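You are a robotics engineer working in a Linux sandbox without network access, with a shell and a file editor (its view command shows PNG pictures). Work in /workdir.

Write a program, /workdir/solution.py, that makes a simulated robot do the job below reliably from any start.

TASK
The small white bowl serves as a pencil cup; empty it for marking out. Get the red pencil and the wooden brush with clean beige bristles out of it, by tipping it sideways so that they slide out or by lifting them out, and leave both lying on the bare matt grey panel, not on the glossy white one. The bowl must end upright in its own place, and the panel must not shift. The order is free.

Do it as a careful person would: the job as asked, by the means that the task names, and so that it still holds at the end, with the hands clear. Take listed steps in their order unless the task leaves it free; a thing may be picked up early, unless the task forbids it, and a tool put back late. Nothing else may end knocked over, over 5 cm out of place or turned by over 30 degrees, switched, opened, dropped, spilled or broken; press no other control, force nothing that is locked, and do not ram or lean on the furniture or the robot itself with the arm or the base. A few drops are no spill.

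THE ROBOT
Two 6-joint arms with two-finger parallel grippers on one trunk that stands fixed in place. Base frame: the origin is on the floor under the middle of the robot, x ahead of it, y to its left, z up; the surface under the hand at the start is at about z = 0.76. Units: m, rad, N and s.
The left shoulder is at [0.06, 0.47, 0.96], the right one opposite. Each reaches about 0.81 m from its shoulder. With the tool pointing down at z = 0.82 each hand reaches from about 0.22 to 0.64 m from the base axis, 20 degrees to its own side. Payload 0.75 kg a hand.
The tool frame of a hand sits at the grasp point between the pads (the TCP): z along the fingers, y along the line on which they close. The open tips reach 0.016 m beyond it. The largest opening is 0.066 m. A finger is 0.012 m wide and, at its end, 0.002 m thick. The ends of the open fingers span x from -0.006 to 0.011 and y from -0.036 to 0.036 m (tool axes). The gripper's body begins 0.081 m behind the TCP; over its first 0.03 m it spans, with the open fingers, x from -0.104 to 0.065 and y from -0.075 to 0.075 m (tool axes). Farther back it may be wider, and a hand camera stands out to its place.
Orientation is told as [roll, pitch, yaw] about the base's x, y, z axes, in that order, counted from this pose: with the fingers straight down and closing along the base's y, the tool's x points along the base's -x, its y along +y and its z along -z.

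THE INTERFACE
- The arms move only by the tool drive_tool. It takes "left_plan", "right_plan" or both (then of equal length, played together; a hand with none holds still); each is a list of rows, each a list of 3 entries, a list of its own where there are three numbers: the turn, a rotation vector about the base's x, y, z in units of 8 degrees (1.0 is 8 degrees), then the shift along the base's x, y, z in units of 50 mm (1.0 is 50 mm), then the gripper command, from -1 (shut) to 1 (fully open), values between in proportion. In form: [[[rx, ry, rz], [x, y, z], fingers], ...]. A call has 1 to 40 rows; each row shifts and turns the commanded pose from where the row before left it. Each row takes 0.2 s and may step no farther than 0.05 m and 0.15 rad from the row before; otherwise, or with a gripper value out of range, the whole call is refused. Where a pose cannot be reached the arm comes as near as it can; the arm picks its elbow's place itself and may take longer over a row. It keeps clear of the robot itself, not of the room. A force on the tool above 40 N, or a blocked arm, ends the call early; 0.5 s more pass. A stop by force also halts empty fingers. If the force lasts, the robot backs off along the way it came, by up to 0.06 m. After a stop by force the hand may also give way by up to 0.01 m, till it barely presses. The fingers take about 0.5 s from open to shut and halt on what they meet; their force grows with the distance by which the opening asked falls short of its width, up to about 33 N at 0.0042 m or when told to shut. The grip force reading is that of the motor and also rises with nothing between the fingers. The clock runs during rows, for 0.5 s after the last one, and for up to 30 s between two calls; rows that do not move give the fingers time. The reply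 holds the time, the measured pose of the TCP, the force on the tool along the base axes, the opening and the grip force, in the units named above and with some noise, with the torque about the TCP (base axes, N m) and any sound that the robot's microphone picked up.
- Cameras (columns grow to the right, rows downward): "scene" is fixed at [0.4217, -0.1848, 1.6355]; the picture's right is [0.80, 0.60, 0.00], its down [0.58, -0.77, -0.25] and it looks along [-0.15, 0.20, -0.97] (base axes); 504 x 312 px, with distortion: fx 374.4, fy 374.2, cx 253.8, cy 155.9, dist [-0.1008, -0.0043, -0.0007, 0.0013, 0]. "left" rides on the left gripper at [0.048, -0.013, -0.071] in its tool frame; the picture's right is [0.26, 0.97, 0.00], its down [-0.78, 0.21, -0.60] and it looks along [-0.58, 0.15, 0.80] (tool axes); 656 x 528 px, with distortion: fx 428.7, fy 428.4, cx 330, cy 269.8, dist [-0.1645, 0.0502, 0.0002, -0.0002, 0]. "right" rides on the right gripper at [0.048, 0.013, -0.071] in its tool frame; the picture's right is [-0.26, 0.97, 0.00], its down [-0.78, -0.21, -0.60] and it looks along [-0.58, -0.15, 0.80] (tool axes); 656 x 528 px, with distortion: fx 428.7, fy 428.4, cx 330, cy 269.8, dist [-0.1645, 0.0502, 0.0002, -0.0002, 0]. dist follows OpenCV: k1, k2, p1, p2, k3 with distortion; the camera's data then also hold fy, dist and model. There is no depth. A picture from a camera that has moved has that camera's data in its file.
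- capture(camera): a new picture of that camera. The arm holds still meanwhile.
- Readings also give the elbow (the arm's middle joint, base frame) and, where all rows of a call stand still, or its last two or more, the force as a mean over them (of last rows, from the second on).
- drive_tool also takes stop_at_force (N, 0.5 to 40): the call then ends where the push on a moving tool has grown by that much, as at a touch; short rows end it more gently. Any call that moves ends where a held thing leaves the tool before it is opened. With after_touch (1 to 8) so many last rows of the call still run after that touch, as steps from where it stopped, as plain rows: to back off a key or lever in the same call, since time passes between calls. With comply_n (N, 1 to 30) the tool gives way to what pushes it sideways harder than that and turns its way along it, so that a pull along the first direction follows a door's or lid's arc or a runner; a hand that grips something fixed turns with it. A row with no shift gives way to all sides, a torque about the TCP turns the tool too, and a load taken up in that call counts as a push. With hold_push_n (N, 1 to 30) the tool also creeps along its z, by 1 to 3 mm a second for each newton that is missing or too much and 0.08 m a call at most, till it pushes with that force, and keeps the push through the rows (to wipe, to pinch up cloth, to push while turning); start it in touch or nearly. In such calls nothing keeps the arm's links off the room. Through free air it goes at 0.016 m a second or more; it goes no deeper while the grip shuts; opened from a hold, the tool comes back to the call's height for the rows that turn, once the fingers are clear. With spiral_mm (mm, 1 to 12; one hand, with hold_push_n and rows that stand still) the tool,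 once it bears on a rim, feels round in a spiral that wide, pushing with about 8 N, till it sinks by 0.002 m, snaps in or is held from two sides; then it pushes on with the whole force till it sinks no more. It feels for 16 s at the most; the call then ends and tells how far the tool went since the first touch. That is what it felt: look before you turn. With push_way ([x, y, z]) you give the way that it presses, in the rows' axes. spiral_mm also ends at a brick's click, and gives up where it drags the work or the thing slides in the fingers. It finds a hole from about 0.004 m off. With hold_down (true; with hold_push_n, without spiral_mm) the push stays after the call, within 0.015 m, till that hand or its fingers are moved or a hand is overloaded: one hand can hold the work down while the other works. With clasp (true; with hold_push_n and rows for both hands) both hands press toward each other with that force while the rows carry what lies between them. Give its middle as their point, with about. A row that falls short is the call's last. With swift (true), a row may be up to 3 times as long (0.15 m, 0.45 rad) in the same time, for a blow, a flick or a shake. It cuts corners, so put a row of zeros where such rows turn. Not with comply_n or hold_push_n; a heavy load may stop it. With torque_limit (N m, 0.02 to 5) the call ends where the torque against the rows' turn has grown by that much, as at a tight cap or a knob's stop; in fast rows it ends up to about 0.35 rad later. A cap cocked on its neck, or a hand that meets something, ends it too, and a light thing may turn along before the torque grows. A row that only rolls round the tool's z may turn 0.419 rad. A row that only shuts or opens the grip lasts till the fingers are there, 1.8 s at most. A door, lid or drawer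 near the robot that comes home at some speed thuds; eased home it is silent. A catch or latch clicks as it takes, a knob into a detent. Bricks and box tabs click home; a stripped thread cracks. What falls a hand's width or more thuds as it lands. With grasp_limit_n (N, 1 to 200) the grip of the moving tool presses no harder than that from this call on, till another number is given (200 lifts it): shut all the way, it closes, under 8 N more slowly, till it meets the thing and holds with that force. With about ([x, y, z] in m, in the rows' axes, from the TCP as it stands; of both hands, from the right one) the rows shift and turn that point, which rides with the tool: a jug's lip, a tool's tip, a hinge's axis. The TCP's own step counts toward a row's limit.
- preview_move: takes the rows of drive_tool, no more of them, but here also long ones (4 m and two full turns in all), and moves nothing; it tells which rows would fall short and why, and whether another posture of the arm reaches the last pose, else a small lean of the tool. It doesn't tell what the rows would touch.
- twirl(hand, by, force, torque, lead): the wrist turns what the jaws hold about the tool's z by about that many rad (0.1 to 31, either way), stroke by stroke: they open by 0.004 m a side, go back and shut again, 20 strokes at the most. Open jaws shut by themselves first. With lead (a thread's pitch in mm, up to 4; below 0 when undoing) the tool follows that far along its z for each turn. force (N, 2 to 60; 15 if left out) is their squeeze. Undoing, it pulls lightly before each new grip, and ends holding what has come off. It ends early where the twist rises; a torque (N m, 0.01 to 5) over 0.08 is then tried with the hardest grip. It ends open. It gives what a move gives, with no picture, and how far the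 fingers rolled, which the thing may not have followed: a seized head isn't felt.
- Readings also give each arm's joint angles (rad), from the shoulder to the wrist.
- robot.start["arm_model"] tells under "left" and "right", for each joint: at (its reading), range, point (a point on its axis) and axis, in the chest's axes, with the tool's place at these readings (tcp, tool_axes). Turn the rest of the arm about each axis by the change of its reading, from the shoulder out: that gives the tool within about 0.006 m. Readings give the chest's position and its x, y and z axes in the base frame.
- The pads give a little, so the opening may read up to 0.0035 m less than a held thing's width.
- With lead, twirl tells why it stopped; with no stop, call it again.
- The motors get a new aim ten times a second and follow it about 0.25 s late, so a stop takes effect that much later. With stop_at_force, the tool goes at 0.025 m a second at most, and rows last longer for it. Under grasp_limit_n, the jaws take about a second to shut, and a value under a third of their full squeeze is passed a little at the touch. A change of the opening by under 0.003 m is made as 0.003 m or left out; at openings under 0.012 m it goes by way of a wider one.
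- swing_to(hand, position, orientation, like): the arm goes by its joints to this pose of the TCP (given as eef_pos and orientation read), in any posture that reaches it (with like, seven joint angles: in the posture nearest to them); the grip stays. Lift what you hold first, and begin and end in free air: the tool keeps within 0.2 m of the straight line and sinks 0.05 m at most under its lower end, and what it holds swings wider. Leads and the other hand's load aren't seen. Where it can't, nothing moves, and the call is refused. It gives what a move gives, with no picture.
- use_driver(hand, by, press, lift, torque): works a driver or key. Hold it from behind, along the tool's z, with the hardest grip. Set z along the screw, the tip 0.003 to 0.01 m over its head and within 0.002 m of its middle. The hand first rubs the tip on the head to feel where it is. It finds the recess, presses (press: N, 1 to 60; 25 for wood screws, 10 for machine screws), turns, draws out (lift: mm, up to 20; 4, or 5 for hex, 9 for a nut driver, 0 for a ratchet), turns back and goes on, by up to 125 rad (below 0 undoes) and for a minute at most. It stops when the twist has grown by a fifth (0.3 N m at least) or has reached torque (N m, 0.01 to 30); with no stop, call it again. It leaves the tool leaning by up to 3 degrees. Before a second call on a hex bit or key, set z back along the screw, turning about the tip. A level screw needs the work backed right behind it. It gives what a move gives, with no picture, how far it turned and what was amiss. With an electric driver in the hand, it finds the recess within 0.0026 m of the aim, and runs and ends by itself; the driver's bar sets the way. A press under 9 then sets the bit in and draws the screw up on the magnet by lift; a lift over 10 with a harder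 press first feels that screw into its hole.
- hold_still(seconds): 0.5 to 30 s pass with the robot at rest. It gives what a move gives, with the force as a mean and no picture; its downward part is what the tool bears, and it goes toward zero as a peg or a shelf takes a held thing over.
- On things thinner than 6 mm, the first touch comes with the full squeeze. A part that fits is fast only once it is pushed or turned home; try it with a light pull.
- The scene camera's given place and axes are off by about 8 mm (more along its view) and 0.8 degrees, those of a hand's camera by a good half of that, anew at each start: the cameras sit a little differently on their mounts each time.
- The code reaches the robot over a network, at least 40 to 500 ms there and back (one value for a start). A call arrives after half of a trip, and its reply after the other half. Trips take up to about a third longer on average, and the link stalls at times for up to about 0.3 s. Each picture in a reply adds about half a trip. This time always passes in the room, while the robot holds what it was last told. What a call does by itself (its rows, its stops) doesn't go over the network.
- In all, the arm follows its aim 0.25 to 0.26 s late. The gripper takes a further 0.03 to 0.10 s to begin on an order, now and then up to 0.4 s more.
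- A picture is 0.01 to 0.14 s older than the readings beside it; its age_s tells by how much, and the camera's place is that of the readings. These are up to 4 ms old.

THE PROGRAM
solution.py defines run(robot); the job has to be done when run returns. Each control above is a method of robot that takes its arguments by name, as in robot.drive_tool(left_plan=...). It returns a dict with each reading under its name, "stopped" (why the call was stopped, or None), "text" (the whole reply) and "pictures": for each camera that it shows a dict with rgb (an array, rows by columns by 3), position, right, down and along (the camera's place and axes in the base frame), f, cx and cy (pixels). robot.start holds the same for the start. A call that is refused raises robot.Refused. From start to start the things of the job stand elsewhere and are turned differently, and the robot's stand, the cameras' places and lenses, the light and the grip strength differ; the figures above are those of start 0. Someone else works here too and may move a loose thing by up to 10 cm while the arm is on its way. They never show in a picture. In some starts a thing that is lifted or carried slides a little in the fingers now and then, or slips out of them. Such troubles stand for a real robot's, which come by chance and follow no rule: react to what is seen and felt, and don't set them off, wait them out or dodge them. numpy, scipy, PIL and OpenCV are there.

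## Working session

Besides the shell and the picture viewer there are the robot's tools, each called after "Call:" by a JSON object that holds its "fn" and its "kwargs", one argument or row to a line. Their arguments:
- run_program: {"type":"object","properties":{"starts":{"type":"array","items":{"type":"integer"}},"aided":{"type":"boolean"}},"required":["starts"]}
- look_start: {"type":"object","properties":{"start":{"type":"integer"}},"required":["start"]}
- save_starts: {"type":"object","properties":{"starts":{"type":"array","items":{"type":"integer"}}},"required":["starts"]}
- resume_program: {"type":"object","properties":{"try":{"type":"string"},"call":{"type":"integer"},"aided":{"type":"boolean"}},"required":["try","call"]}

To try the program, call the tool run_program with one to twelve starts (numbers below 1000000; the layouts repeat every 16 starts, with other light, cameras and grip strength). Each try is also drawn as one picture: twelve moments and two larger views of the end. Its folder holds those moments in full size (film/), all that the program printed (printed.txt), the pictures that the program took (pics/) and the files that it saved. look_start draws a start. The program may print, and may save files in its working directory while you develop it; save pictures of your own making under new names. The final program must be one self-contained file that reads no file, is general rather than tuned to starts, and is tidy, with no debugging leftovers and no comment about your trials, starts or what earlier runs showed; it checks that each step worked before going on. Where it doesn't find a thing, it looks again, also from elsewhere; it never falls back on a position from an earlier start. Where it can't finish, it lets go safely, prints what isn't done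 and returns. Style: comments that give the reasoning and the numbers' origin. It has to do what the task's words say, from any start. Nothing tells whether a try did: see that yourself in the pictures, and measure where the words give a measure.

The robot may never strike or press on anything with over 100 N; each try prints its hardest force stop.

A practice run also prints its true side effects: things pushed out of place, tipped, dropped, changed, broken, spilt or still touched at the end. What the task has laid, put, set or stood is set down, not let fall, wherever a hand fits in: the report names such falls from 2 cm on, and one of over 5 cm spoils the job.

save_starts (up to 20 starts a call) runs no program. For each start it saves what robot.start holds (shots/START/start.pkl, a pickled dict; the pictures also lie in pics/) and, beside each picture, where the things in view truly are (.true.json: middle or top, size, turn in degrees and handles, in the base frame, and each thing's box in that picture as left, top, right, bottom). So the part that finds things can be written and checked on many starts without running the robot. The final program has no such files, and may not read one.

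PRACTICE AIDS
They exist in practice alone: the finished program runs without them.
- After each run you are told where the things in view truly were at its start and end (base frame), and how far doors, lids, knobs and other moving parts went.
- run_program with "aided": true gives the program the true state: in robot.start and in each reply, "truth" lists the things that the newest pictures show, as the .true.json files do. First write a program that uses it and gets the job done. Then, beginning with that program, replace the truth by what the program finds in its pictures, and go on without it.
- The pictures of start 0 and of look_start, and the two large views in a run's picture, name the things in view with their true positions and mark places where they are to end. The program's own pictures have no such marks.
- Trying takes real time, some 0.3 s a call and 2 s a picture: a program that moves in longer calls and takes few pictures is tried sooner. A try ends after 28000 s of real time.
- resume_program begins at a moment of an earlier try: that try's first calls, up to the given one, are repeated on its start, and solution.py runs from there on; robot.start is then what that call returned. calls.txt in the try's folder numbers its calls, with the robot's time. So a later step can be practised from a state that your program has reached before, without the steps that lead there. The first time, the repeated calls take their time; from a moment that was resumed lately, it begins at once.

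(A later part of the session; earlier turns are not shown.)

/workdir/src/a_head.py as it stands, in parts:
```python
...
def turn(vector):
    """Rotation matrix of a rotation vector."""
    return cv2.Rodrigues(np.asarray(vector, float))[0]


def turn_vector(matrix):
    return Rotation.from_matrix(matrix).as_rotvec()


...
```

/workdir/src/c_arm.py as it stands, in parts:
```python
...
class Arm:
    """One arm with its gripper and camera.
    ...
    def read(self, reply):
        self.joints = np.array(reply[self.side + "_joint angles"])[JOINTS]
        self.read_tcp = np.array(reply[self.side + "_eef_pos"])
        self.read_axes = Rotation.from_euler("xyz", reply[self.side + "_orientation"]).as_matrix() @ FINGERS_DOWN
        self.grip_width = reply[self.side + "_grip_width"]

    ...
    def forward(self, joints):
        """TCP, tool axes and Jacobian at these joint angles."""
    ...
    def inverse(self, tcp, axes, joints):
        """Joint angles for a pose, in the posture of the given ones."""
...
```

View /workdir/runs/007_start0/film.png

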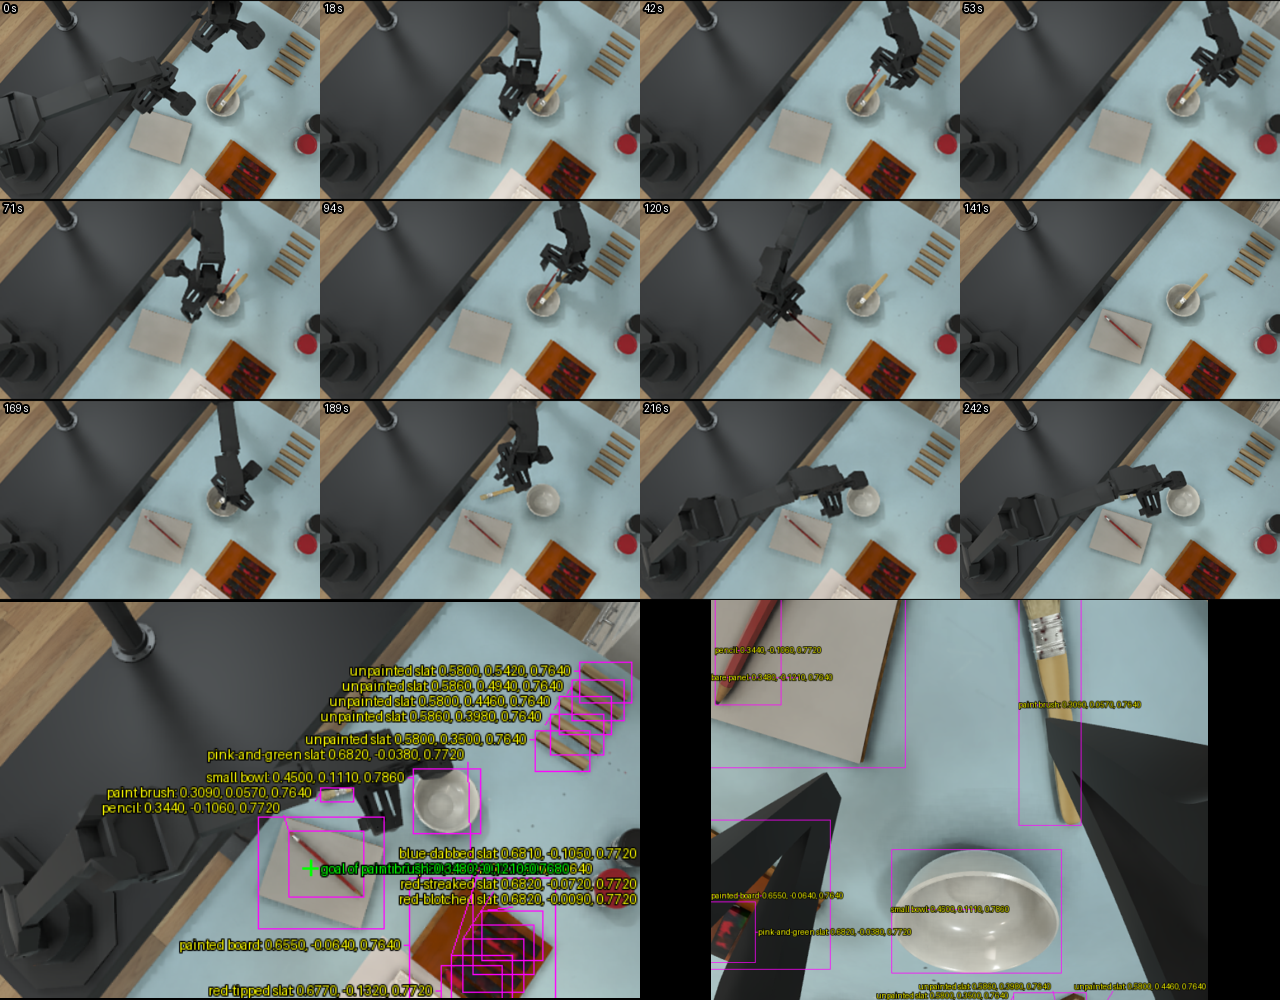

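```bash
cd /workdir && cat > dev/an6.py <<'EOF'
import sys,pickle
exec(''.join(open(f'src/{n}.py').read() for n in ('a_head','b_see','c_arm')))
np.set_printoptions(precision=1,suppress=True,linewidth=220,sign=' ',floatmode='fixed')
class Fake: pass
def calls(run):
    start,log=pickle.load(open(f'runs/{run}/log.pkl','rb'))
    rob=Fake(); rob.start=start
    arms={s:Arm(rob,s) for s in ('left','right')}
    for n,(name,k,r) in enumerate(log,1):
        if name!='drive_tool' or not isinstance(r,dict): continue
        for s,a in arms.items():
            if s+'_plan' not in k: continue
            p,R=a.command; q0=a.joints; qs=[]; q=q0
            for row in k[s+'_plan']:
                p=p+np.array(row[1])*0.05; R=turn(np.array(row[0])*np.radians(8))@R
                try: q=a.inverse(p,R,q)
                except Setback: pass
                qs.append(q)
            a.command=p,R; a.read(r)
            yield n,s,a,q0,np.array(qs),r,k[s+'_plan']
            if r['stopped']: a.command=a.read_tcp,a.read_axes
if __name__=='__main__':
    lo,hi=int(sys.argv[2]),int(sys.argv[3])
    for n,s,a,q0,qs,r,rows in calls(sys.argv[1]):
        if lo<=n<=hi: print(f'{n:3d}',s[0],f'{len(qs):2d}',a.read_tcp*1e3,'cmd-',(a.command[0]-a.read_tcp)*1e3,'dq',(a.joints-q0)*1e3,'off',(a.joints-qs[-1])*1e3,'F',np.array(r[s+'_force']))
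EOF
python dev/an6.py 007_start0 1 82
```

```text
  1 l 11 [  308.1   469.0  1013.1] cmd- [ 0.2  1.9 -2.9] dq [-896.0 -560.0  718.0   17.0 -203.0 -899.0] off [ -4.9   6.7 -15.4  16.9  21.3 -11.0] F [13.0 -0.2  4.4]
  2 r 14 [ 307.2 -468.2 1015.9] cmd- [ 3.0 -2.1 -1.5] dq [-1084.0  -804.0   761.0    21.0     4.0 -1086.0] off [ -5.1   6.5 -10.1  17.0  29.1  -9.3] F [ 1.8  0.2 -8.2]
  4 l 40 [399.0 -11.3 967.9] cmd- [ 1.8 -3.8  1.7] dq [  943.0   907.0  -931.0    69.0  -398.0 -2112.0] off [ -1.3   8.8 -22.0   1.1  51.4  10.6] F [-12.8  18.6  -4.6]
  5 l  3 [405.2 -46.6 962.7] cmd- [ 2.3 -4.5  3.3] dq [  29.0  116.0 -169.0  -16.0   21.0 -193.0] off [ -0.2  11.8 -21.2  -5.0  54.9  10.6] F [-14.2  20.4  -3.7]
  7 l  2 [402.6 -64.2 965.1] cmd- [-1.1 -3.8  2.9] dq [   4.0  157.0 -318.0   42.0  248.0   28.0] off [ -2.0  29.9 -56.5 -12.5  65.5   8.7] F [-17.3  26.6  -6.2]
  9 l 40 [ 416.0   54.0  935.1] cmd- [ 1.6 -0.0 20.3] dq [-140.0 -171.0  362.0  -14.0   92.0 3061.0] off [ -0.1  25.0  23.9   3.6 -23.6  -8.2] F [ 17.3 -19.8   0.5]
 10 l 19 [ 422.5  111.3  924.9] cmd- [ 3.0 -0.9 16.4] dq [ -61.0  -34.0   85.0  -61.0   88.0 1473.0] off [ 10.3  29.4   4.2 -18.8   4.0   3.2] F [ 7.9 -9.1 -3.3]
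 12 l  4 [ 495.6  114.1  937.1] cmd- [ 3.5 -2.2  0.7] dq [ -94.0  156.0 -316.0    0.0   69.0  -72.0] off [  8.1  -7.2  16.4 -20.7   2.8   8.6] F [-23.4  18.0  -5.0]
 14 l  9 [ 463.7  196.3  876.5] cmd- [ 0.8 -2.7 -5.0] dq [-103.0 -206.0  573.0   35.0 -300.0  -64.0] off [  5.6 -13.2   5.4 -23.5   6.9  15.9] F [ 2.7 -3.8  5.4]
 16 l  2 [ 462.4  192.0  860.6] cmd- [ 1.1 -3.7 -4.2] dq [  9.0  28.0   7.0   1.0 -31.0   0.0] off [  4.6 -16.6  13.7 -23.5  -0.1  15.4] F [ 3.8 -2.3  6.1]
 17 l  1 [ 460.8  195.5  854.7] cmd- [ 3.4 -2.9 -2.0] dq [-6.0 10.0  3.0  2.0  7.0 -2.0] off [  6.7 -13.8  16.1 -21.6   2.5  15.2] F [-3.9  1.7  3.2]
 18 l  1 [ 460.9  196.1  854.2] cmd- [ 4.7 -3.7 -2.1] dq [-1.0  2.0  0.0  0.0  0.0 -2.0] off [  6.2 -16.8  22.8 -19.7   0.7  14.3] F [-10.7   5.8   2.7]
 19 l  1 [ 461.4  195.8  853.5] cmd- [ 5.4 -4.1 -1.5] dq [ 0.0  3.0 -3.0  0.0  2.0  0.0] off [  5.7 -17.6  26.5 -17.7   1.0  13.4] F [-16.7  11.3  -0.3]
 20 l  3 [ 460.8  196.8  832.7] cmd- [ 1.8 -2.6 -6.0] dq [  0.0  32.0  19.0   0.0 -46.0  -1.0] off [  4.5 -18.4  11.6 -17.4   6.2  16.1] F [ 3.8 -2.3  5.5]
 21 l  1 [ 461.1  197.5  831.1] cmd- [ 1.5 -3.3 -4.4] dq [ 0.0  0.0  5.0 -3.0 -8.0  3.0] off [  4.5 -18.4  16.6 -20.4  -1.8  19.1] F [-7.6  5.0  4.0]
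 22 l  4 [ 462.8  198.2  876.1] cmd- [ 7.6 -5.2 19.0] dq [  0.0 -68.0 -43.0 -13.0 101.0  18.0] off [  6.4  24.9  23.8 -17.9   0.9  13.9] F [ 8.0 -5.1  2.4]
 23 l  2 [ 467.9  194.9  912.4] cmd- [ 2.0 -1.3 15.5] dq [  0.0 -39.0 -63.0   0.0  73.0   0.0] off [ 0.1 27.9  4.0  1.7  0.1 -2.3] F [-0.8 -0.2 -8.2]
 24 l 14 [  312.3   466.5  1014.3] cmd- [-2.7  3.4 -6.2] dq [ -580.0  -858.0   755.0   -29.0   113.0 -2140.0] off [ -2.3  27.5 -44.4  21.4  48.9  -3.3] F [12.6 -1.5  0.9]
 25 r  1 [ 308.2 -469.8 1012.4] cmd- [  1.9  -0.1 -11.9] dq [-3.0 10.0  3.0 -4.0 -5.0 -2.0] off [-16.1 -22.5 -21.0  21.0  32.0 -19.3] F [ 0.3 -0.6  6.7]
 27 l 40 [404.3 -12.8 960.7] cmd- [ 0.5 -2.6 -1.2] dq [  925.0   905.0  -930.0    97.0  -411.0 -2130.0] off [  6.2  10.5 -32.7 -32.4  51.7  31.5] F [-12.9  17.5  -3.6]
 28 l  3 [412.1 -48.8 957.5] cmd- [-0.3 -3.0 -1.8] dq [  26.0  109.0 -164.0   -8.0    1.0 -188.0] off [  3.5   7.3 -27.8 -31.4  42.3  32.4] F [-15.2  21.2  -3.4]
 30 l 40 [ 408.6   48.6  934.8] cmd- [-0.9  1.8 15.8] dq [-108.0  -63.0  115.0   10.0  297.0 3063.0] off [ -8.6  50.1 -36.8  25.5  28.8 -23.9] F [ 18.5 -20.5   0.2]
 31 l 21 [ 405.1  100.3  923.9] cmd- [  0.3   3.4  13.9] dq [ -38.0  -40.0   96.0  -68.0   91.0 1642.0] off [  6.8  37.2 -16.8  -4.5   3.3  -2.2] F [ 18.0 -18.3  -0.5]
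 33 l  4 [ 479.6  110.9  928.9] cmd- [ 0.1  2.1 -1.8] dq [-108.0  131.0 -246.0   -5.0   40.0  -99.0] off [  4.0   5.6 -16.2  -2.1  10.1   9.0] F [-21.0  17.1  -4.0]
 35 l 10 [ 428.3  191.5  871.2] cmd- [ -1.0   2.0 -10.1] dq [ -77.0 -220.0  587.0   38.0 -288.0  -44.0] off [  5.0 -17.1  -6.8  -6.4   8.5   6.7] F [ 1.8 -2.2  5.6]
 37 l  2 [ 432.3  195.1  854.0] cmd- [ -0.6   2.4 -10.3] dq [ -9.0  28.0  14.0  -7.0 -42.0  -3.0] off [  1.6 -21.1  -1.0   3.0   4.8   4.7] F [ 3.2 -2.3  6.1]
 38 l  1 [ 432.2  197.0  848.7] cmd- [ 1.4 -1.0 -5.6] dq [ 0.0 12.0 -2.0 -8.0  2.0  3.0] off [ -0.2 -16.3   7.3  -1.0   5.2  -0.4] F [-14.7   9.8   0.1]
 39 l  1 [ 432.9  194.9  850.2] cmd- [ 1.1 -0.5 -6.2] dq [ 4.0  2.0 -7.0 -2.0  0.0  4.0] off [  1.9 -14.3   3.8  -4.3   5.5   4.6] F [-14.7  11.9  -0.1]
 40 l  3 [ 432.9  192.4  833.4] cmd- [ -2.6   2.0 -11.6] dq [  1.0  26.0  16.0  12.0 -49.0  -5.0] off [  2.9 -22.2  -5.4  -6.9   6.6  12.3] F [ 3.6 -2.1  6.4]
 41 l  1 [ 432.6  192.6  832.8] cmd- [ -2.3   1.8 -11.0] dq [ 0.0  2.0  1.0  0.0  0.0  0.0] off [  2.9 -20.2  -4.4  -6.9   6.6  12.3] F [ 0.0 -0.1  5.3]
 42 l  4 [ 435.6  190.3  879.9] cmd- [ 2.3 -0.3 13.5] dq [  0.0 -72.0 -52.0  -3.0 106.0   8.0] off [ 2.2 31.1 -3.0  1.2  4.1 -2.2] F [-1.9  1.2 -9.0]
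 43 l 40 [ 370.2   63.9  871.6] cmd- [-0.3 -1.9 -4.3] dq [  288.0    23.0     7.0   -11.0  -239.0 -2009.0] off [-14.0   4.3 -26.3  34.7  49.2 -23.3] F [-12.0  15.0  -0.9]
 44 l 39 [300.6 -89.0 870.1] cmd- [-0.3 -1.6 -4.5] dq [  362.0   530.0  -965.0  -363.0   561.0 -2153.0] off [   2.8   45.7 -104.2   -9.8   93.0   -9.2] F [-9.9 32.6 -2.4]
 46 l  6 [301.5 -91.5 800.5] cmd- [-1.5  0.8 -9.2] dq [   0.0   70.0   96.0   -9.0 -163.0   54.0] off [  2.8  34.2 -97.6  -7.9  89.8 -15.8] F [ 2.3 -7.9  5.2]
 47 l  1 [300.0 -90.4 792.7] cmd- [ 0.3 -6.5 21.2] dq [  0.0   0.0  24.0   4.0 -22.0  10.0] off [  2.8  75.5 -81.1 -11.6  75.1 -13.1] F [  4.6 -17.5  -6.4]
 48 l  1 [300.1 -91.5 794.5] cmd- [ 0.6 -6.0 21.7] dq [ 0.0 -3.0  2.0  0.0 -4.0  0.0] off [  2.7  79.6 -86.2  -9.9  78.3 -15.6] F [ 11.7 -37.6  -4.8]
 49 l  1 [300.2 -91.7 797.0] cmd- [ 0.8 -6.4 21.6] dq [ 0.0 -7.0  5.0  0.0 -2.0  0.0] off [  2.7  79.9 -88.5  -8.2  83.5 -18.1] F [ 10.4 -33.2  -6.6]
 50 l  3 [301.6 -95.6 795.9] cmd- [ 0.1 -3.5 10.2] dq [  0.0  -2.0   7.0  -2.0 -29.0  12.0] off [  2.7  62.6 -95.2  -4.2  89.4 -17.6] F [  7.9 -25.9  -1.8]
 51 l  1 [302.5 -95.4 794.7] cmd- [-0.8 -3.7 11.4] dq [ 0.0  0.0  7.0 -7.0 -9.0  4.0] off [  2.7  62.7 -88.3 -11.2  80.5 -13.6] F [  8.6 -26.0  -2.7]
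 52 l  4 [292.5 -90.4 822.2] cmd- [-1.1 -6.0 22.3] dq [ 14.0 -33.0 -30.0   7.0 105.0 -21.0] off [  2.3  84.6 -93.0 -15.9  83.8  -6.1] F [ 1.9 -4.0 -7.2]
 53 l  4 [288.7 -81.0 915.3] cmd- [ 0.1 -2.7 20.4] dq [   1.0 -105.0 -108.0    7.0  207.0  -56.0] off [   3.3   90.1 -108.5  -13.7   91.0  -18.4] F [-0.5  1.5 -8.5]
 54 l 30 [  309.2   465.0  1001.7] cmd- [ 2.6  2.9 -9.3] dq [-1274.0 -1290.0  1568.0   318.0  -188.0  1930.0] off [  1.0  -3.2 -28.6  16.0  49.9 -12.4] F [-10.5   0.4  -7.5]
 55 r  1 [ 308.9 -469.4 1008.4] cmd- [  1.0  -0.1 -11.8] dq [ 5.0 12.0  4.0 -3.0 -6.0  4.0] off [-18.3 -17.7 -24.2  25.2  33.2 -22.5] F [ 1.7 -1.3  6.2]
 57 l 27 [ 273.7 -113.9  945.2] cmd- [-1.0 -2.1 -4.0] dq [ 1224.0  1030.0 -1145.0   -33.0  -335.0  2292.0] off [ -1.0 -10.2   6.8  -1.9   1.8  -4.7] F [-8.9 25.1 -4.1]
 59 l 13 [ 416.7  120.8  925.7] cmd- [ 3.7 -1.0 -8.0] dq [-470.0 -136.0  241.0   61.0  359.0  -99.0] off [  2.7 -22.4  13.3   2.3   3.1   2.7] F [-17.0  15.2  -3.1]
 61 l  4 [ 489.7  116.3  927.0] cmd- [ 3.0 -0.2 -7.6] dq [ -80.0  187.0 -334.0  -13.0   77.0  -77.0] off [  2.4 -14.8   4.7   0.2  10.4   4.2] F [-21.5  16.7  -4.3]
 63 l 10 [ 452.9  136.4  838.1] cmd- [ -0.1   3.3 -10.3] dq [  94.0  125.0   86.0 -206.0   58.0  160.0] off [  4.0 -15.6  -9.0   1.4  10.9 -10.1] F [ 4.4 -5.4  3.8]
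 65 l  1 [ 452.1  141.8  826.0] cmd- [ -0.5   3.2 -10.0] dq [ -2.0   5.0  36.0 -12.0 -32.0  16.0] off [  4.6 -16.1  -5.9  -2.0   7.4  -8.3] F [ 5.3 -5.0  5.7]
 66 l  1 [ 454.3  139.6  829.6] cmd- [ 1.5  0.2 -5.8] dq [ -1.0   2.0 -19.0   5.0   7.0   0.0] off [  4.9 -14.9   8.0  -4.6   1.8  -7.2] F [-19.4  18.0   0.6]
 67 l  1 [ 456.8  140.5  831.5] cmd- [ 0.0  0.2 -5.4] dq [ -6.0   2.0 -10.0  -1.0   9.0  -2.0] off [ -0.9 -11.8   2.8   0.3   3.6  -8.1] F [-4.5  4.1  3.1]
 68 l  1 [ 457.6  141.2  848.5] cmd- [-1.4 -2.8 12.9] dq [  0.0 -38.0  14.0  -4.0   3.0   0.0] off [ -5.4  33.3 -13.8  -2.5   4.4  -9.0] F [ 19.9 -17.6  -3.6]
 69 l  5 [ 453.9  146.9  811.1] cmd- [ -0.8   2.2 -10.7] dq [ -3.0  40.0  57.0   0.0 -75.0   7.0] off [  3.3 -20.6   3.0  -2.8   2.1  -5.0] F [ 2.5 -3.9  5.1]
 70 l  1 [ 453.6  147.0  810.5] cmd- [ -0.5   2.1 -10.1] dq [ 0.0  0.0  0.0  0.0 -1.0  0.0] off [  3.3 -20.6   3.0  -2.8   1.1  -5.0] F [ 3.7 -4.3  5.0]
 71 l  6 [ 456.9  145.7  879.6] cmd- [ 2.6 -2.0 15.8] dq [ -2.0 -98.0 -57.0   0.0 124.0 -21.0] off [ 1.9 32.1 -0.9 -4.1  8.2  1.5] F [-1.3  0.9 -9.0]
 72 l 17 [ 312.8   53.1  882.5] cmd- [-2.3 -3.6  8.4] dq [ 183.0 -288.0  502.0  424.0 -470.0 -394.0] off [-9.5 20.5 -5.3  2.0 10.3  0.6] F [ 5.1 -7.5 -5.2]
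 74 l  8 [ 308.9   55.2  795.1] cmd- [ -3.2  -0.8 -12.1] dq [   7.0  148.0   63.0   20.0 -181.0  -54.0] off [ -6.3 -29.8   7.4  -3.2   3.8   2.1] F [ 1.9 -0.1  5.2]
 75 l  1 [ 306.9   56.2  790.4] cmd- [-0.2 -3.4 -7.7] dq [ 0.0 12.0 -3.0  5.0  8.0 -2.0] off [ -5.7 -25.0  16.7   0.5   4.5   1.3] F [-10.6  14.7   2.4]
 76 l  1 [ 308.0   54.7  790.7] cmd- [ 0.4 -3.4 -6.9] dq [ 0.0  4.0 -6.0  0.0  0.0  0.0] off [ -5.0 -22.2  17.9   2.7   3.1   0.5] F [-6.4  9.5  3.1]
 77 l  1 [ 312.7   48.6  806.2] cmd- [ 3.8 -7.5 13.8] dq [  0.0 -26.0 -12.0  -4.0   4.0   2.0] off [-4.4 22.5 11.7  0.4  5.7  1.7] F [-0.7  0.9 -7.6]
 78 l  6 [ 308.0   54.7  778.6] cmd- [ -1.5   0.5 -12.3] dq [  0.0  45.0  23.0  12.0 -42.0 -14.0] off [ -3.8 -31.7  12.9   3.2  -0.3   0.4] F [ 2.9 -2.5  7.5]
 79 l  1 [ 307.2   54.9  778.9] cmd- [ -0.7   0.3 -12.6] dq [ 0.0  0.0  0.0  2.0  3.0  0.0] off [ -3.8 -31.8  13.0   5.2   2.7   0.4] F [-5.6  8.4  8.1]
 80 l  3 [ 311.9   61.8  815.6] cmd- [ 2.9 -5.2 10.6] dq [-15.0 -87.0  17.0 -12.0  56.0  14.0] off [-3.3 18.5  7.7  5.4  3.5 -7.1] F [ 4.8 -7.5 -7.8]
 81 l  5 [ 314.0   58.9  913.3] cmd- [ 0.7 -2.2 11.5] dq [   0.0 -145.0 -111.0  -35.0  232.0   77.0] off [-2.5 25.0 -2.2  1.6  9.1  1.9] F [-0.8 -0.2 -8.7]
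 82 l 15 [  313.4   467.3  1014.1] cmd- [-1.8  3.0 -5.0] dq [ -932.0  -778.0   612.0  -218.0   234.0 -1922.0] off [ -5.2  33.0 -45.2  23.4  55.1 -11.4] F [ 5.8 -1.1 -4.3]
```

```bash
cd /workdir && cat > dev/an7.py <<'EOF'
exec(open('dev/an6.py').read().split("if __name__")[0])
lo,hi=int(sys.argv[2]),int(sys.argv[3])
for n,s,a,q0,qs,r,rows in calls(sys.argv[1]):
    if lo<=n<=hi:
        p,R,_=a.forward(a.joints); qr=a.inverse(a.read_tcp,a.read_axes,a.joints)
        print(f'{n:3d}',s[0],f'{len(qs):2d}','fk err',(p-a.read_tcp)*1e3,turn_vector(R@a.read_axes.T)*1e3,'dq',(a.joints-q0)*1e3,'off',(qr-qs[-1])*1e3)
EOF
python dev/an7.py 007_start0 1 82; cat dev/kin0.py; python - <<'EOF'
import pickle
s=pickle.load(open('/workdir/shots/0/start.pkl','rb')); print(s['arm_model']['left'])
EOF
```

```text
  1 l 11 fk err [ 0.2 -0.2 -0.0] [-0.2 -0.7 -0.9] dq [-896.0 -560.0  718.0   17.0 -203.0 -899.0] off [ -5.5   6.6 -15.5  16.7  22.1 -10.7]
  2 r 14 fk err [ 0.0 -0.0 -0.3] [ 1.4  1.3 -1.4] dq [-1084.0  -804.0   761.0    21.0     4.0 -1086.0] off [ -3.9   5.4 -10.0  15.6  28.9  -9.4]
  4 l 40 fk err [-0.6 -0.4  0.4] [ 0.1  0.4 -1.8] dq [  943.0   907.0  -931.0    69.0  -398.0 -2112.0] off [ -2.3   9.0 -21.0   0.5  49.8  11.4]
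  5 l  3 fk err [-0.3  0.1 -1.0] [ 1.9  1.7 -0.4] dq [  29.0  116.0 -169.0  -16.0   21.0 -193.0] off [ -0.4  10.8 -22.0  -5.4  54.2  10.8]
  7 l  2 fk err [-0.0  0.0 -0.1] [ 0.4  0.9  1.0] dq [   4.0  157.0 -318.0   42.0  248.0   28.0] off [ -2.0  29.1 -55.3 -12.5  64.3   7.5]
  9 l 40 fk err [ 0.5  0.4 -0.5] [ 1.4 -0.2 -0.0] dq [-140.0 -171.0  362.0  -14.0   92.0 3061.0] off [  0.6  23.8  24.4   4.6 -23.9  -7.5]
 10 l 19 fk err [ 0.0 -0.2 -0.0] [ 0.3  0.2 -0.3] dq [ -61.0  -34.0   85.0  -61.0   88.0 1473.0] off [ 10.0  28.6   5.5 -18.7   3.1   3.1]
 12 l  4 fk err [ 0.3 -0.3 -0.6] [-0.4 -0.9 -0.9] dq [ -94.0  156.0 -316.0    0.0   69.0  -72.0] off [  7.9  -8.4  16.6 -20.6   4.6   9.4]
 14 l  9 fk err [-0.2 -0.3 -0.4] [-0.2  0.5 -0.0] dq [-103.0 -206.0  573.0   35.0 -300.0  -64.0] off [  5.2 -14.0   5.3 -23.9   7.6  15.7]
 16 l  2 fk err [-0.1 -0.4 -0.1] [ 1.0 -0.0  0.6] dq [  9.0  28.0   7.0   1.0 -31.0   0.0] off [  3.5 -17.3  14.6 -22.7  -0.6  13.2]
 17 l  1 fk err [ 0.1  0.0  0.1] [ 0.8 -1.1 -1.1] dq [-6.0 10.0  3.0  2.0  7.0 -2.0] off [  6.3 -13.5  16.0 -20.2   2.7  15.3]
 18 l  1 fk err [ 0.1 -0.1 -0.4] [ 1.8  0.5 -0.1] dq [-1.0  2.0  0.0  0.0  0.0 -2.0] off [  5.7 -18.5  24.5 -18.3  -0.6  13.1]
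 19 l  1 fk err [-0.2  0.1 -0.3] [ 0.8  1.2 -0.2] dq [ 0.0  3.0 -3.0  0.0  2.0  0.0] off [  5.6 -18.2  26.5 -17.7   0.2  13.3]
 20 l  3 fk err [-0.2 -0.2 -0.3] [-0.3  0.7 -1.9] dq [  0.0  32.0  19.0   0.0 -46.0  -1.0] off [  4.1 -19.2  11.9 -18.0   6.2  17.8]
 21 l  1 fk err [-0.2 -0.4 -0.1] [-0.2  0.8  0.1] dq [ 0.0  0.0  5.0 -3.0 -8.0  3.0] off [  3.8 -18.9  17.1 -21.0  -2.2  18.5]
 22 l  4 fk err [-0.2  0.0 -0.2] [ 0.9  1.9 -0.8] dq [  0.0 -68.0 -43.0 -13.0 101.0  18.0] off [  6.3  23.8  25.0 -18.1  -1.3  14.5]
 23 l  2 fk err [-0.0 -0.4  0.5] [ 0.1 -1.9 -0.8] dq [  0.0 -39.0 -63.0   0.0  73.0   0.0] off [-1.0 28.9  4.2  2.8  0.6 -2.9]
 24 l 14 fk err [ 0.1 -0.3  0.1] [ 0.5  0.1  0.7] dq [ -580.0  -858.0   755.0   -29.0   113.0 -2140.0] off [ -3.7  27.1 -43.7  21.8  48.5  -5.5]
 25 r  1 fk err [-0.2  0.0 -0.1] [-0.5  0.3  2.1] dq [-3.0 10.0  3.0 -4.0 -5.0 -2.0] off [-16.6 -22.2 -21.7  21.5  32.1 -17.8]
 27 l 40 fk err [-0.3 -0.4 -0.1] [ 0.2 -0.9 -1.8] dq [  925.0   905.0  -930.0    97.0  -411.0 -2130.0] off [  5.4  10.1 -32.4 -32.0  52.2  32.5]
 28 l  3 fk err [ 0.5 -0.0 -0.1] [-0.9 -1.1 -1.2] dq [  26.0  109.0 -164.0   -8.0    1.0 -188.0] off [  4.3   7.0 -27.9 -32.3  43.9  35.0]
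 30 l 40 fk err [ 0.4 -0.2  0.3] [-2.8 -0.7  1.1] dq [-108.0  -63.0  115.0   10.0  297.0 3063.0] off [ -7.8  50.8 -37.3  24.1  31.2 -23.6]
 31 l 21 fk err [ 0.2 -0.1  0.0] [-0.8 -0.2  0.0] dq [ -38.0  -40.0   96.0  -68.0   91.0 1642.0] off [  7.1  36.8 -15.9  -4.9   3.5  -1.9]
 33 l  4 fk err [ 0.0 -0.2  0.0] [ 0.4 -0.3 -0.7] dq [-108.0  131.0 -246.0   -5.0   40.0  -99.0] off [  3.7   5.0 -15.0  -1.6   9.4   9.3]
 35 l 10 fk err [-0.1 -0.2 -0.5] [ 1.3 -0.4 -1.5] dq [ -77.0 -220.0  587.0   38.0 -288.0  -44.0] off [  4.0 -18.3  -6.6  -5.0   9.1   6.7]
 37 l  2 fk err [ 0.1  0.3 -0.2] [ 0.4 -0.6  0.4] dq [ -9.0  28.0  14.0  -7.0 -42.0  -3.0] off [  1.9 -20.9  -2.1   3.7   6.0   4.3]
 38 l  1 fk err [ 0.1  0.2 -0.0] [-0.5  1.2  1.7] dq [ 0.0 12.0 -2.0 -8.0  2.0  3.0] off [  0.7 -16.6   7.8  -2.3   4.4  -0.6]
 39 l  1 fk err [ 0.3 -0.1 -0.6] [-0.0 -0.5  0.6] dq [ 4.0  2.0 -7.0 -2.0  0.0  4.0] off [  1.8 -15.9   4.3  -4.0   7.2   3.9]
 40 l  3 fk err [ 0.0 -0.1 -0.0] [ 0.8 -0.5  1.0] dq [  1.0  26.0  16.0  12.0 -49.0  -5.0] off [  2.3 -22.6  -4.8  -5.8   6.5  10.1]
 41 l  1 fk err [-0.2  0.0 -0.6] [ 1.5  1.9  1.0] dq [ 0.0  2.0  1.0  0.0  0.0  0.0] off [  2.6 -22.2  -3.1  -6.6   5.1  10.7]
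 42 l  4 fk err [-0.2 -0.1 -0.2] [ 0.1  0.1 -0.3] dq [  0.0 -72.0 -52.0  -3.0 106.0   8.0] off [ 1.7 31.1 -3.9  1.2  4.9 -2.4]
 43 l 40 fk err [ 0.2 -0.1 -0.2] [-1.0 -0.7  0.2] dq [  288.0    23.0     7.0   -11.0  -239.0 -2009.0] off [-13.9   4.1 -26.8  34.5  51.1 -23.2]
 44 l 39 fk err [ 0.1  0.1 -0.1] [ 0.4  0.5  0.5] dq [  362.0   530.0  -965.0  -363.0   561.0 -2153.0] off [   3.1   45.3 -103.6  -10.2   92.2   -9.2]
 46 l  6 fk err [ 0.1 -0.1 -0.4] [ 0.1  0.7  1.0] dq [   0.0   70.0   96.0   -9.0 -163.0   54.0] off [  3.1  31.8 -93.9  -8.6  88.0 -16.0]
 47 l  1 fk err [ 0.1 -0.1  0.0] [-0.1 -0.6  0.6] dq [  0.0   0.0  24.0   4.0 -22.0  10.0] off [  2.7  74.9 -80.1 -11.0  74.7 -13.8]
 48 l  1 fk err [ 0.2  0.3 -0.5] [ 0.1 -0.2  0.9] dq [ 0.0 -3.0  2.0  0.0 -4.0  0.0] off [  3.1  79.8 -88.3  -9.5  79.9 -16.7]
 49 l  1 fk err [ 0.1  0.2 -0.3] [ 0.3 -0.5 -0.5] dq [ 0.0 -7.0  5.0  0.0 -2.0  0.0] off [  2.9  80.2 -90.3  -7.6  84.9 -18.0]
 50 l  3 fk err [-0.0 -0.1  0.4] [ 0.4  1.3  0.1] dq [  0.0  -2.0   7.0  -2.0 -29.0  12.0] off [  2.9  61.6 -91.3  -5.7  86.1 -16.2]
 51 l  1 fk err [ 0.1 -0.1 -0.0] [-0.2 -1.1  0.9] dq [ 0.0  0.0  7.0 -7.0 -9.0  4.0] off [  2.5  62.0 -87.4 -10.0  80.3 -15.0]
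 52 l  4 fk err [-0.0 -0.1 -0.1] [-1.4 -0.5 -0.7] dq [ 14.0 -33.0 -30.0   7.0 105.0 -21.0] off [  2.2  86.3 -96.9 -15.6  87.5  -6.6]
 53 l  4 fk err [ 0.3 -0.2  0.4] [-2.2  0.3  0.8] dq [   1.0 -105.0 -108.0    7.0  207.0  -56.0] off [   4.1   90.6 -108.0  -14.6   92.0  -18.8]
 54 l 30 fk err [ 0.1 -0.5 -0.1] [ 0.7 -0.2 -0.2] dq [-1274.0 -1290.0  1568.0   318.0  -188.0  1930.0] off [ -1.6  -3.5 -28.8  16.7  50.6 -14.9]
 55 r  1 fk err [-0.1  0.3 -0.3] [ 1.7  0.4 -0.4] dq [ 5.0 12.0  4.0 -3.0 -6.0  4.0] off [-18.1 -17.8 -25.1  23.5  33.9 -22.4]
 57 l 27 fk err [-0.7 -0.3 -0.4] [ 0.6 -1.3 -1.4] dq [ 1224.0  1030.0 -1145.0   -33.0  -335.0  2292.0] off [ -2.6 -10.6   6.1  -0.2   2.8  -5.1]
 59 l 13 fk err [ 0.1 -0.1 -0.6] [-0.4  0.9  2.3] dq [-470.0 -136.0  241.0   61.0  359.0  -99.0] off [  3.0 -23.6  13.5   1.4   3.9   0.9]
 61 l  4 fk err [ 0.1  0.3 -0.9] [ 1.4  1.8 -0.6] dq [ -80.0  187.0 -334.0  -13.0   77.0  -77.0] off [  3.1 -16.9   5.8   0.1   9.1   5.4]
 63 l 10 fk err [ 0.1 -0.0  0.3] [ 0.1 -0.3 -1.6] dq [  94.0  125.0   86.0 -206.0   58.0  160.0] off [  3.8 -15.2  -8.7   2.0  10.5  -8.7]
 65 l  1 fk err [ 0.1 -0.1  0.0] [-0.0  0.3 -0.5] dq [ -2.0   5.0  36.0 -12.0 -32.0  16.0] off [  4.7 -16.6  -4.8  -2.1   6.6  -7.5]
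 66 l  1 fk err [ 0.2 -0.7  0.2] [-1.0 -1.7 -1.1] dq [ -1.0   2.0 -19.0   5.0   7.0   0.0] off [  4.0 -15.4   9.7  -4.1   2.4  -7.2]
 67 l  1 fk err [ 0.3  0.4  0.1] [ 0.7  0.4 -0.3] dq [ -6.0   2.0 -10.0  -1.0   9.0  -2.0] off [  0.0 -12.0   3.6   0.7   2.5  -6.7]
 68 l  1 fk err [ 0.2  0.2 -0.5] [ 0.3  0.0  0.1] dq [  0.0 -38.0  14.0  -4.0   3.0   0.0] off [ -5.0  32.2 -13.7  -2.2   5.1  -8.8]
 69 l  5 fk err [-0.1  0.0 -0.7] [ 0.4  0.2  0.5] dq [ -3.0  40.0  57.0   0.0 -75.0   7.0] off [  3.2 -21.9   2.7  -2.8   3.1  -5.8]
 70 l  1 fk err [ 0.4 -0.2 -0.2] [-0.3 -0.5  0.3] dq [ 0.0  0.0  0.0  0.0 -1.0  0.0] off [  3.4 -22.2   5.4  -2.8   0.8  -5.2]
 71 l  6 fk err [-0.2  0.3 -0.0] [ 1.5  0.8  0.4] dq [ -2.0 -98.0 -57.0   0.0 124.0 -21.0] off [ 2.0 32.2 -1.4 -3.6  7.0  1.2]
 72 l 17 fk err [ 0.1 -0.0 -0.1] [ 0.9 -1.3  0.1] dq [ 183.0 -288.0  502.0  424.0 -470.0 -394.0] off [-10.0  20.4  -5.0   3.8  10.5  -0.7]
 74 l  8 fk err [ 0.6 -0.2  0.3] [-2.3  0.5  2.2] dq [   7.0  148.0   63.0   20.0 -181.0  -54.0] off [ -5.0 -29.7   8.2  -5.4   4.4   2.8]
 75 l  1 fk err [ 0.4  0.1  0.2] [-1.2  0.3  1.0] dq [ 0.0 12.0 -3.0  5.0  8.0 -2.0] off [ -4.6 -24.7  16.5  -0.7   4.9   2.3]
 76 l  1 fk err [ 0.2  0.3 -0.6] [ 0.4  0.7  2.4] dq [ 0.0  4.0 -6.0  0.0  0.0  0.0] off [ -4.3 -23.0  17.1   2.1   4.2  -0.5]
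 77 l  1 fk err [ 0.4  0.5 -0.5] [ 0.9  0.8  0.9] dq [  0.0 -26.0 -12.0  -4.0   4.0   2.0] off [-3.1 21.4 11.9  0.3  5.3  2.1]
 78 l  6 fk err [ 0.4  0.2 -0.0] [ 0.9 -1.5  0.3] dq [  0.0  45.0  23.0  12.0 -42.0 -14.0] off [ -3.6 -31.7  13.1   5.4   0.0  -1.2]
 79 l  1 fk err [ 0.5  0.2 -0.3] [-1.6 -0.5  1.8] dq [ 0.0  0.0  0.0  2.0  3.0  0.0] off [ -2.5 -31.8  11.8   3.8   5.4   1.4]
 80 l  3 fk err [-0.1 -0.2 -0.1] [ 0.1 -0.7 -0.0] dq [-15.0 -87.0  17.0 -12.0  56.0  14.0] off [-4.0 18.1  8.1  6.1  4.1 -8.1]
 81 l  5 fk err [ 0.0 -0.1  0.0] [-0.5 -0.1 -0.2] dq [   0.0 -145.0 -111.0  -35.0  232.0   77.0] off [-2.5 25.0 -2.1  1.3  9.5  2.4]
 82 l 15 fk err [ 0.2 -0.3 -0.0] [ 0.3 -1.7 -1.8] dq [ -932.0  -778.0   612.0  -218.0   234.0 -1922.0] off [ -6.6  33.4 -45.5  23.7  56.7 -11.0]
import numpy as np, pickle, time, cv2
from scipy.spatial.transform import Rotation as Rot
DOWN=np.diag([-1.,1,-1])
def rv(v): return Rot.from_rotvec(v).as_matrix()
def logr(R): return Rot.from_matrix(R).as_rotvec()
def rpy2R(o): return Rot.from_euler('xyz',o).as_matrix()@DOWN
def R2rpy(R): return Rot.from_matrix(R@DOWN.T).as_euler('xyz')
J=[0,1,3,4,5,6]
class Kin:
    def __init__(s,start,side):
        m=start['arm_model'][side]; c=np.array([0,0,0.96])
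        s.q0=np.array(m['at'])[J]; s.pt=np.array(m['point'])[J]+c
        s.ax=np.array(m['axis'])[J]; s.ax/=np.linalg.norm(s.ax,axis=1)[:,None]
        s.rng=np.array(m['range'])[J]
        s.p0=np.array(m['tcp'])+c; s.R0=Rot.from_matrix(np.array(m['tool_axes']).T).as_matrix()
    def fk(s,q,jac=False):
        R=np.eye(3); t=np.zeros(3); A=[];P=[]
        for a,p,d in zip(s.ax,s.pt,q-s.q0):
            A.append(R@a);P.append(R@p+t)
            Rj=cv2.Rodrigues(a*d)[0]; t=t+R@(p-Rj@p); R=R@Rj
        p=R@s.p0+t; Rt=R@s.R0
        if jac:
            A=np.array(A);P=np.array(P)
            return p,Rt,np.vstack([np.cross(A,p-P).T,A.T])
        return p,Rt
    def ik(s,p,R,q):
        q=q.copy()
        for i in range(60):
            pp,RR,Jm=s.fk(q,True); e=np.r_[p-pp,logr(R@RR.T)]
            if np.linalg.norm(e)<1e-6: return q,True
            d=np.linalg.solve(Jm.T@Jm+1e-5*np.eye(6),Jm.T@e); q+=d*min(1,0.3/max(abs(d).max(),1e-9))
            q=np.clip(q,s.rng[:,0],s.rng[:,1])
        return q,False
{'at': [0.88593, 0.18588, 0.0, 1.38963, 0.00017, 1.57882, 0.88226], 'range': [[-3.05433, 3.05433], [-1.81514, 1.22173], [0.0, 0.0], [0.03491, 3.10669], [-3.05433, 3.05433], [-1.8326, 2.19911], [-3.05433, 3.05433]], 'point': [[0.06, 0.47, -0.048], [0.06, 0.47, 0.0], [0.06, 0.47, 0.0], [0.1321, 0.3817, 0.2838], [0.2586, 0.2268, 0.2829], [0.3218, 0.1494, 0.2824], [0.321, 0.1504, 0.1777]], 'axis': [[0.0, 0.0, -1.0], [0.7745, 0.6325, 0.0], [0.0, 0.0, 0.0], [0.7745, 0.6325, 0.0], [-0.6325, 0.7745, 0.0047], [0.7745, 0.6325, -0.0001], [0.0081, -0.0098, 0.9999]], 'slides': [False, False, False, False, False, False, False], 'tcp': [0.3203, 0.1513, 0.0827], 'tool_axes': [[-1.0, 0.0028, 0.0073], [0.0029, 0.9999, 0.0097], [-0.0073, 0.0098, -0.9999]]}
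```

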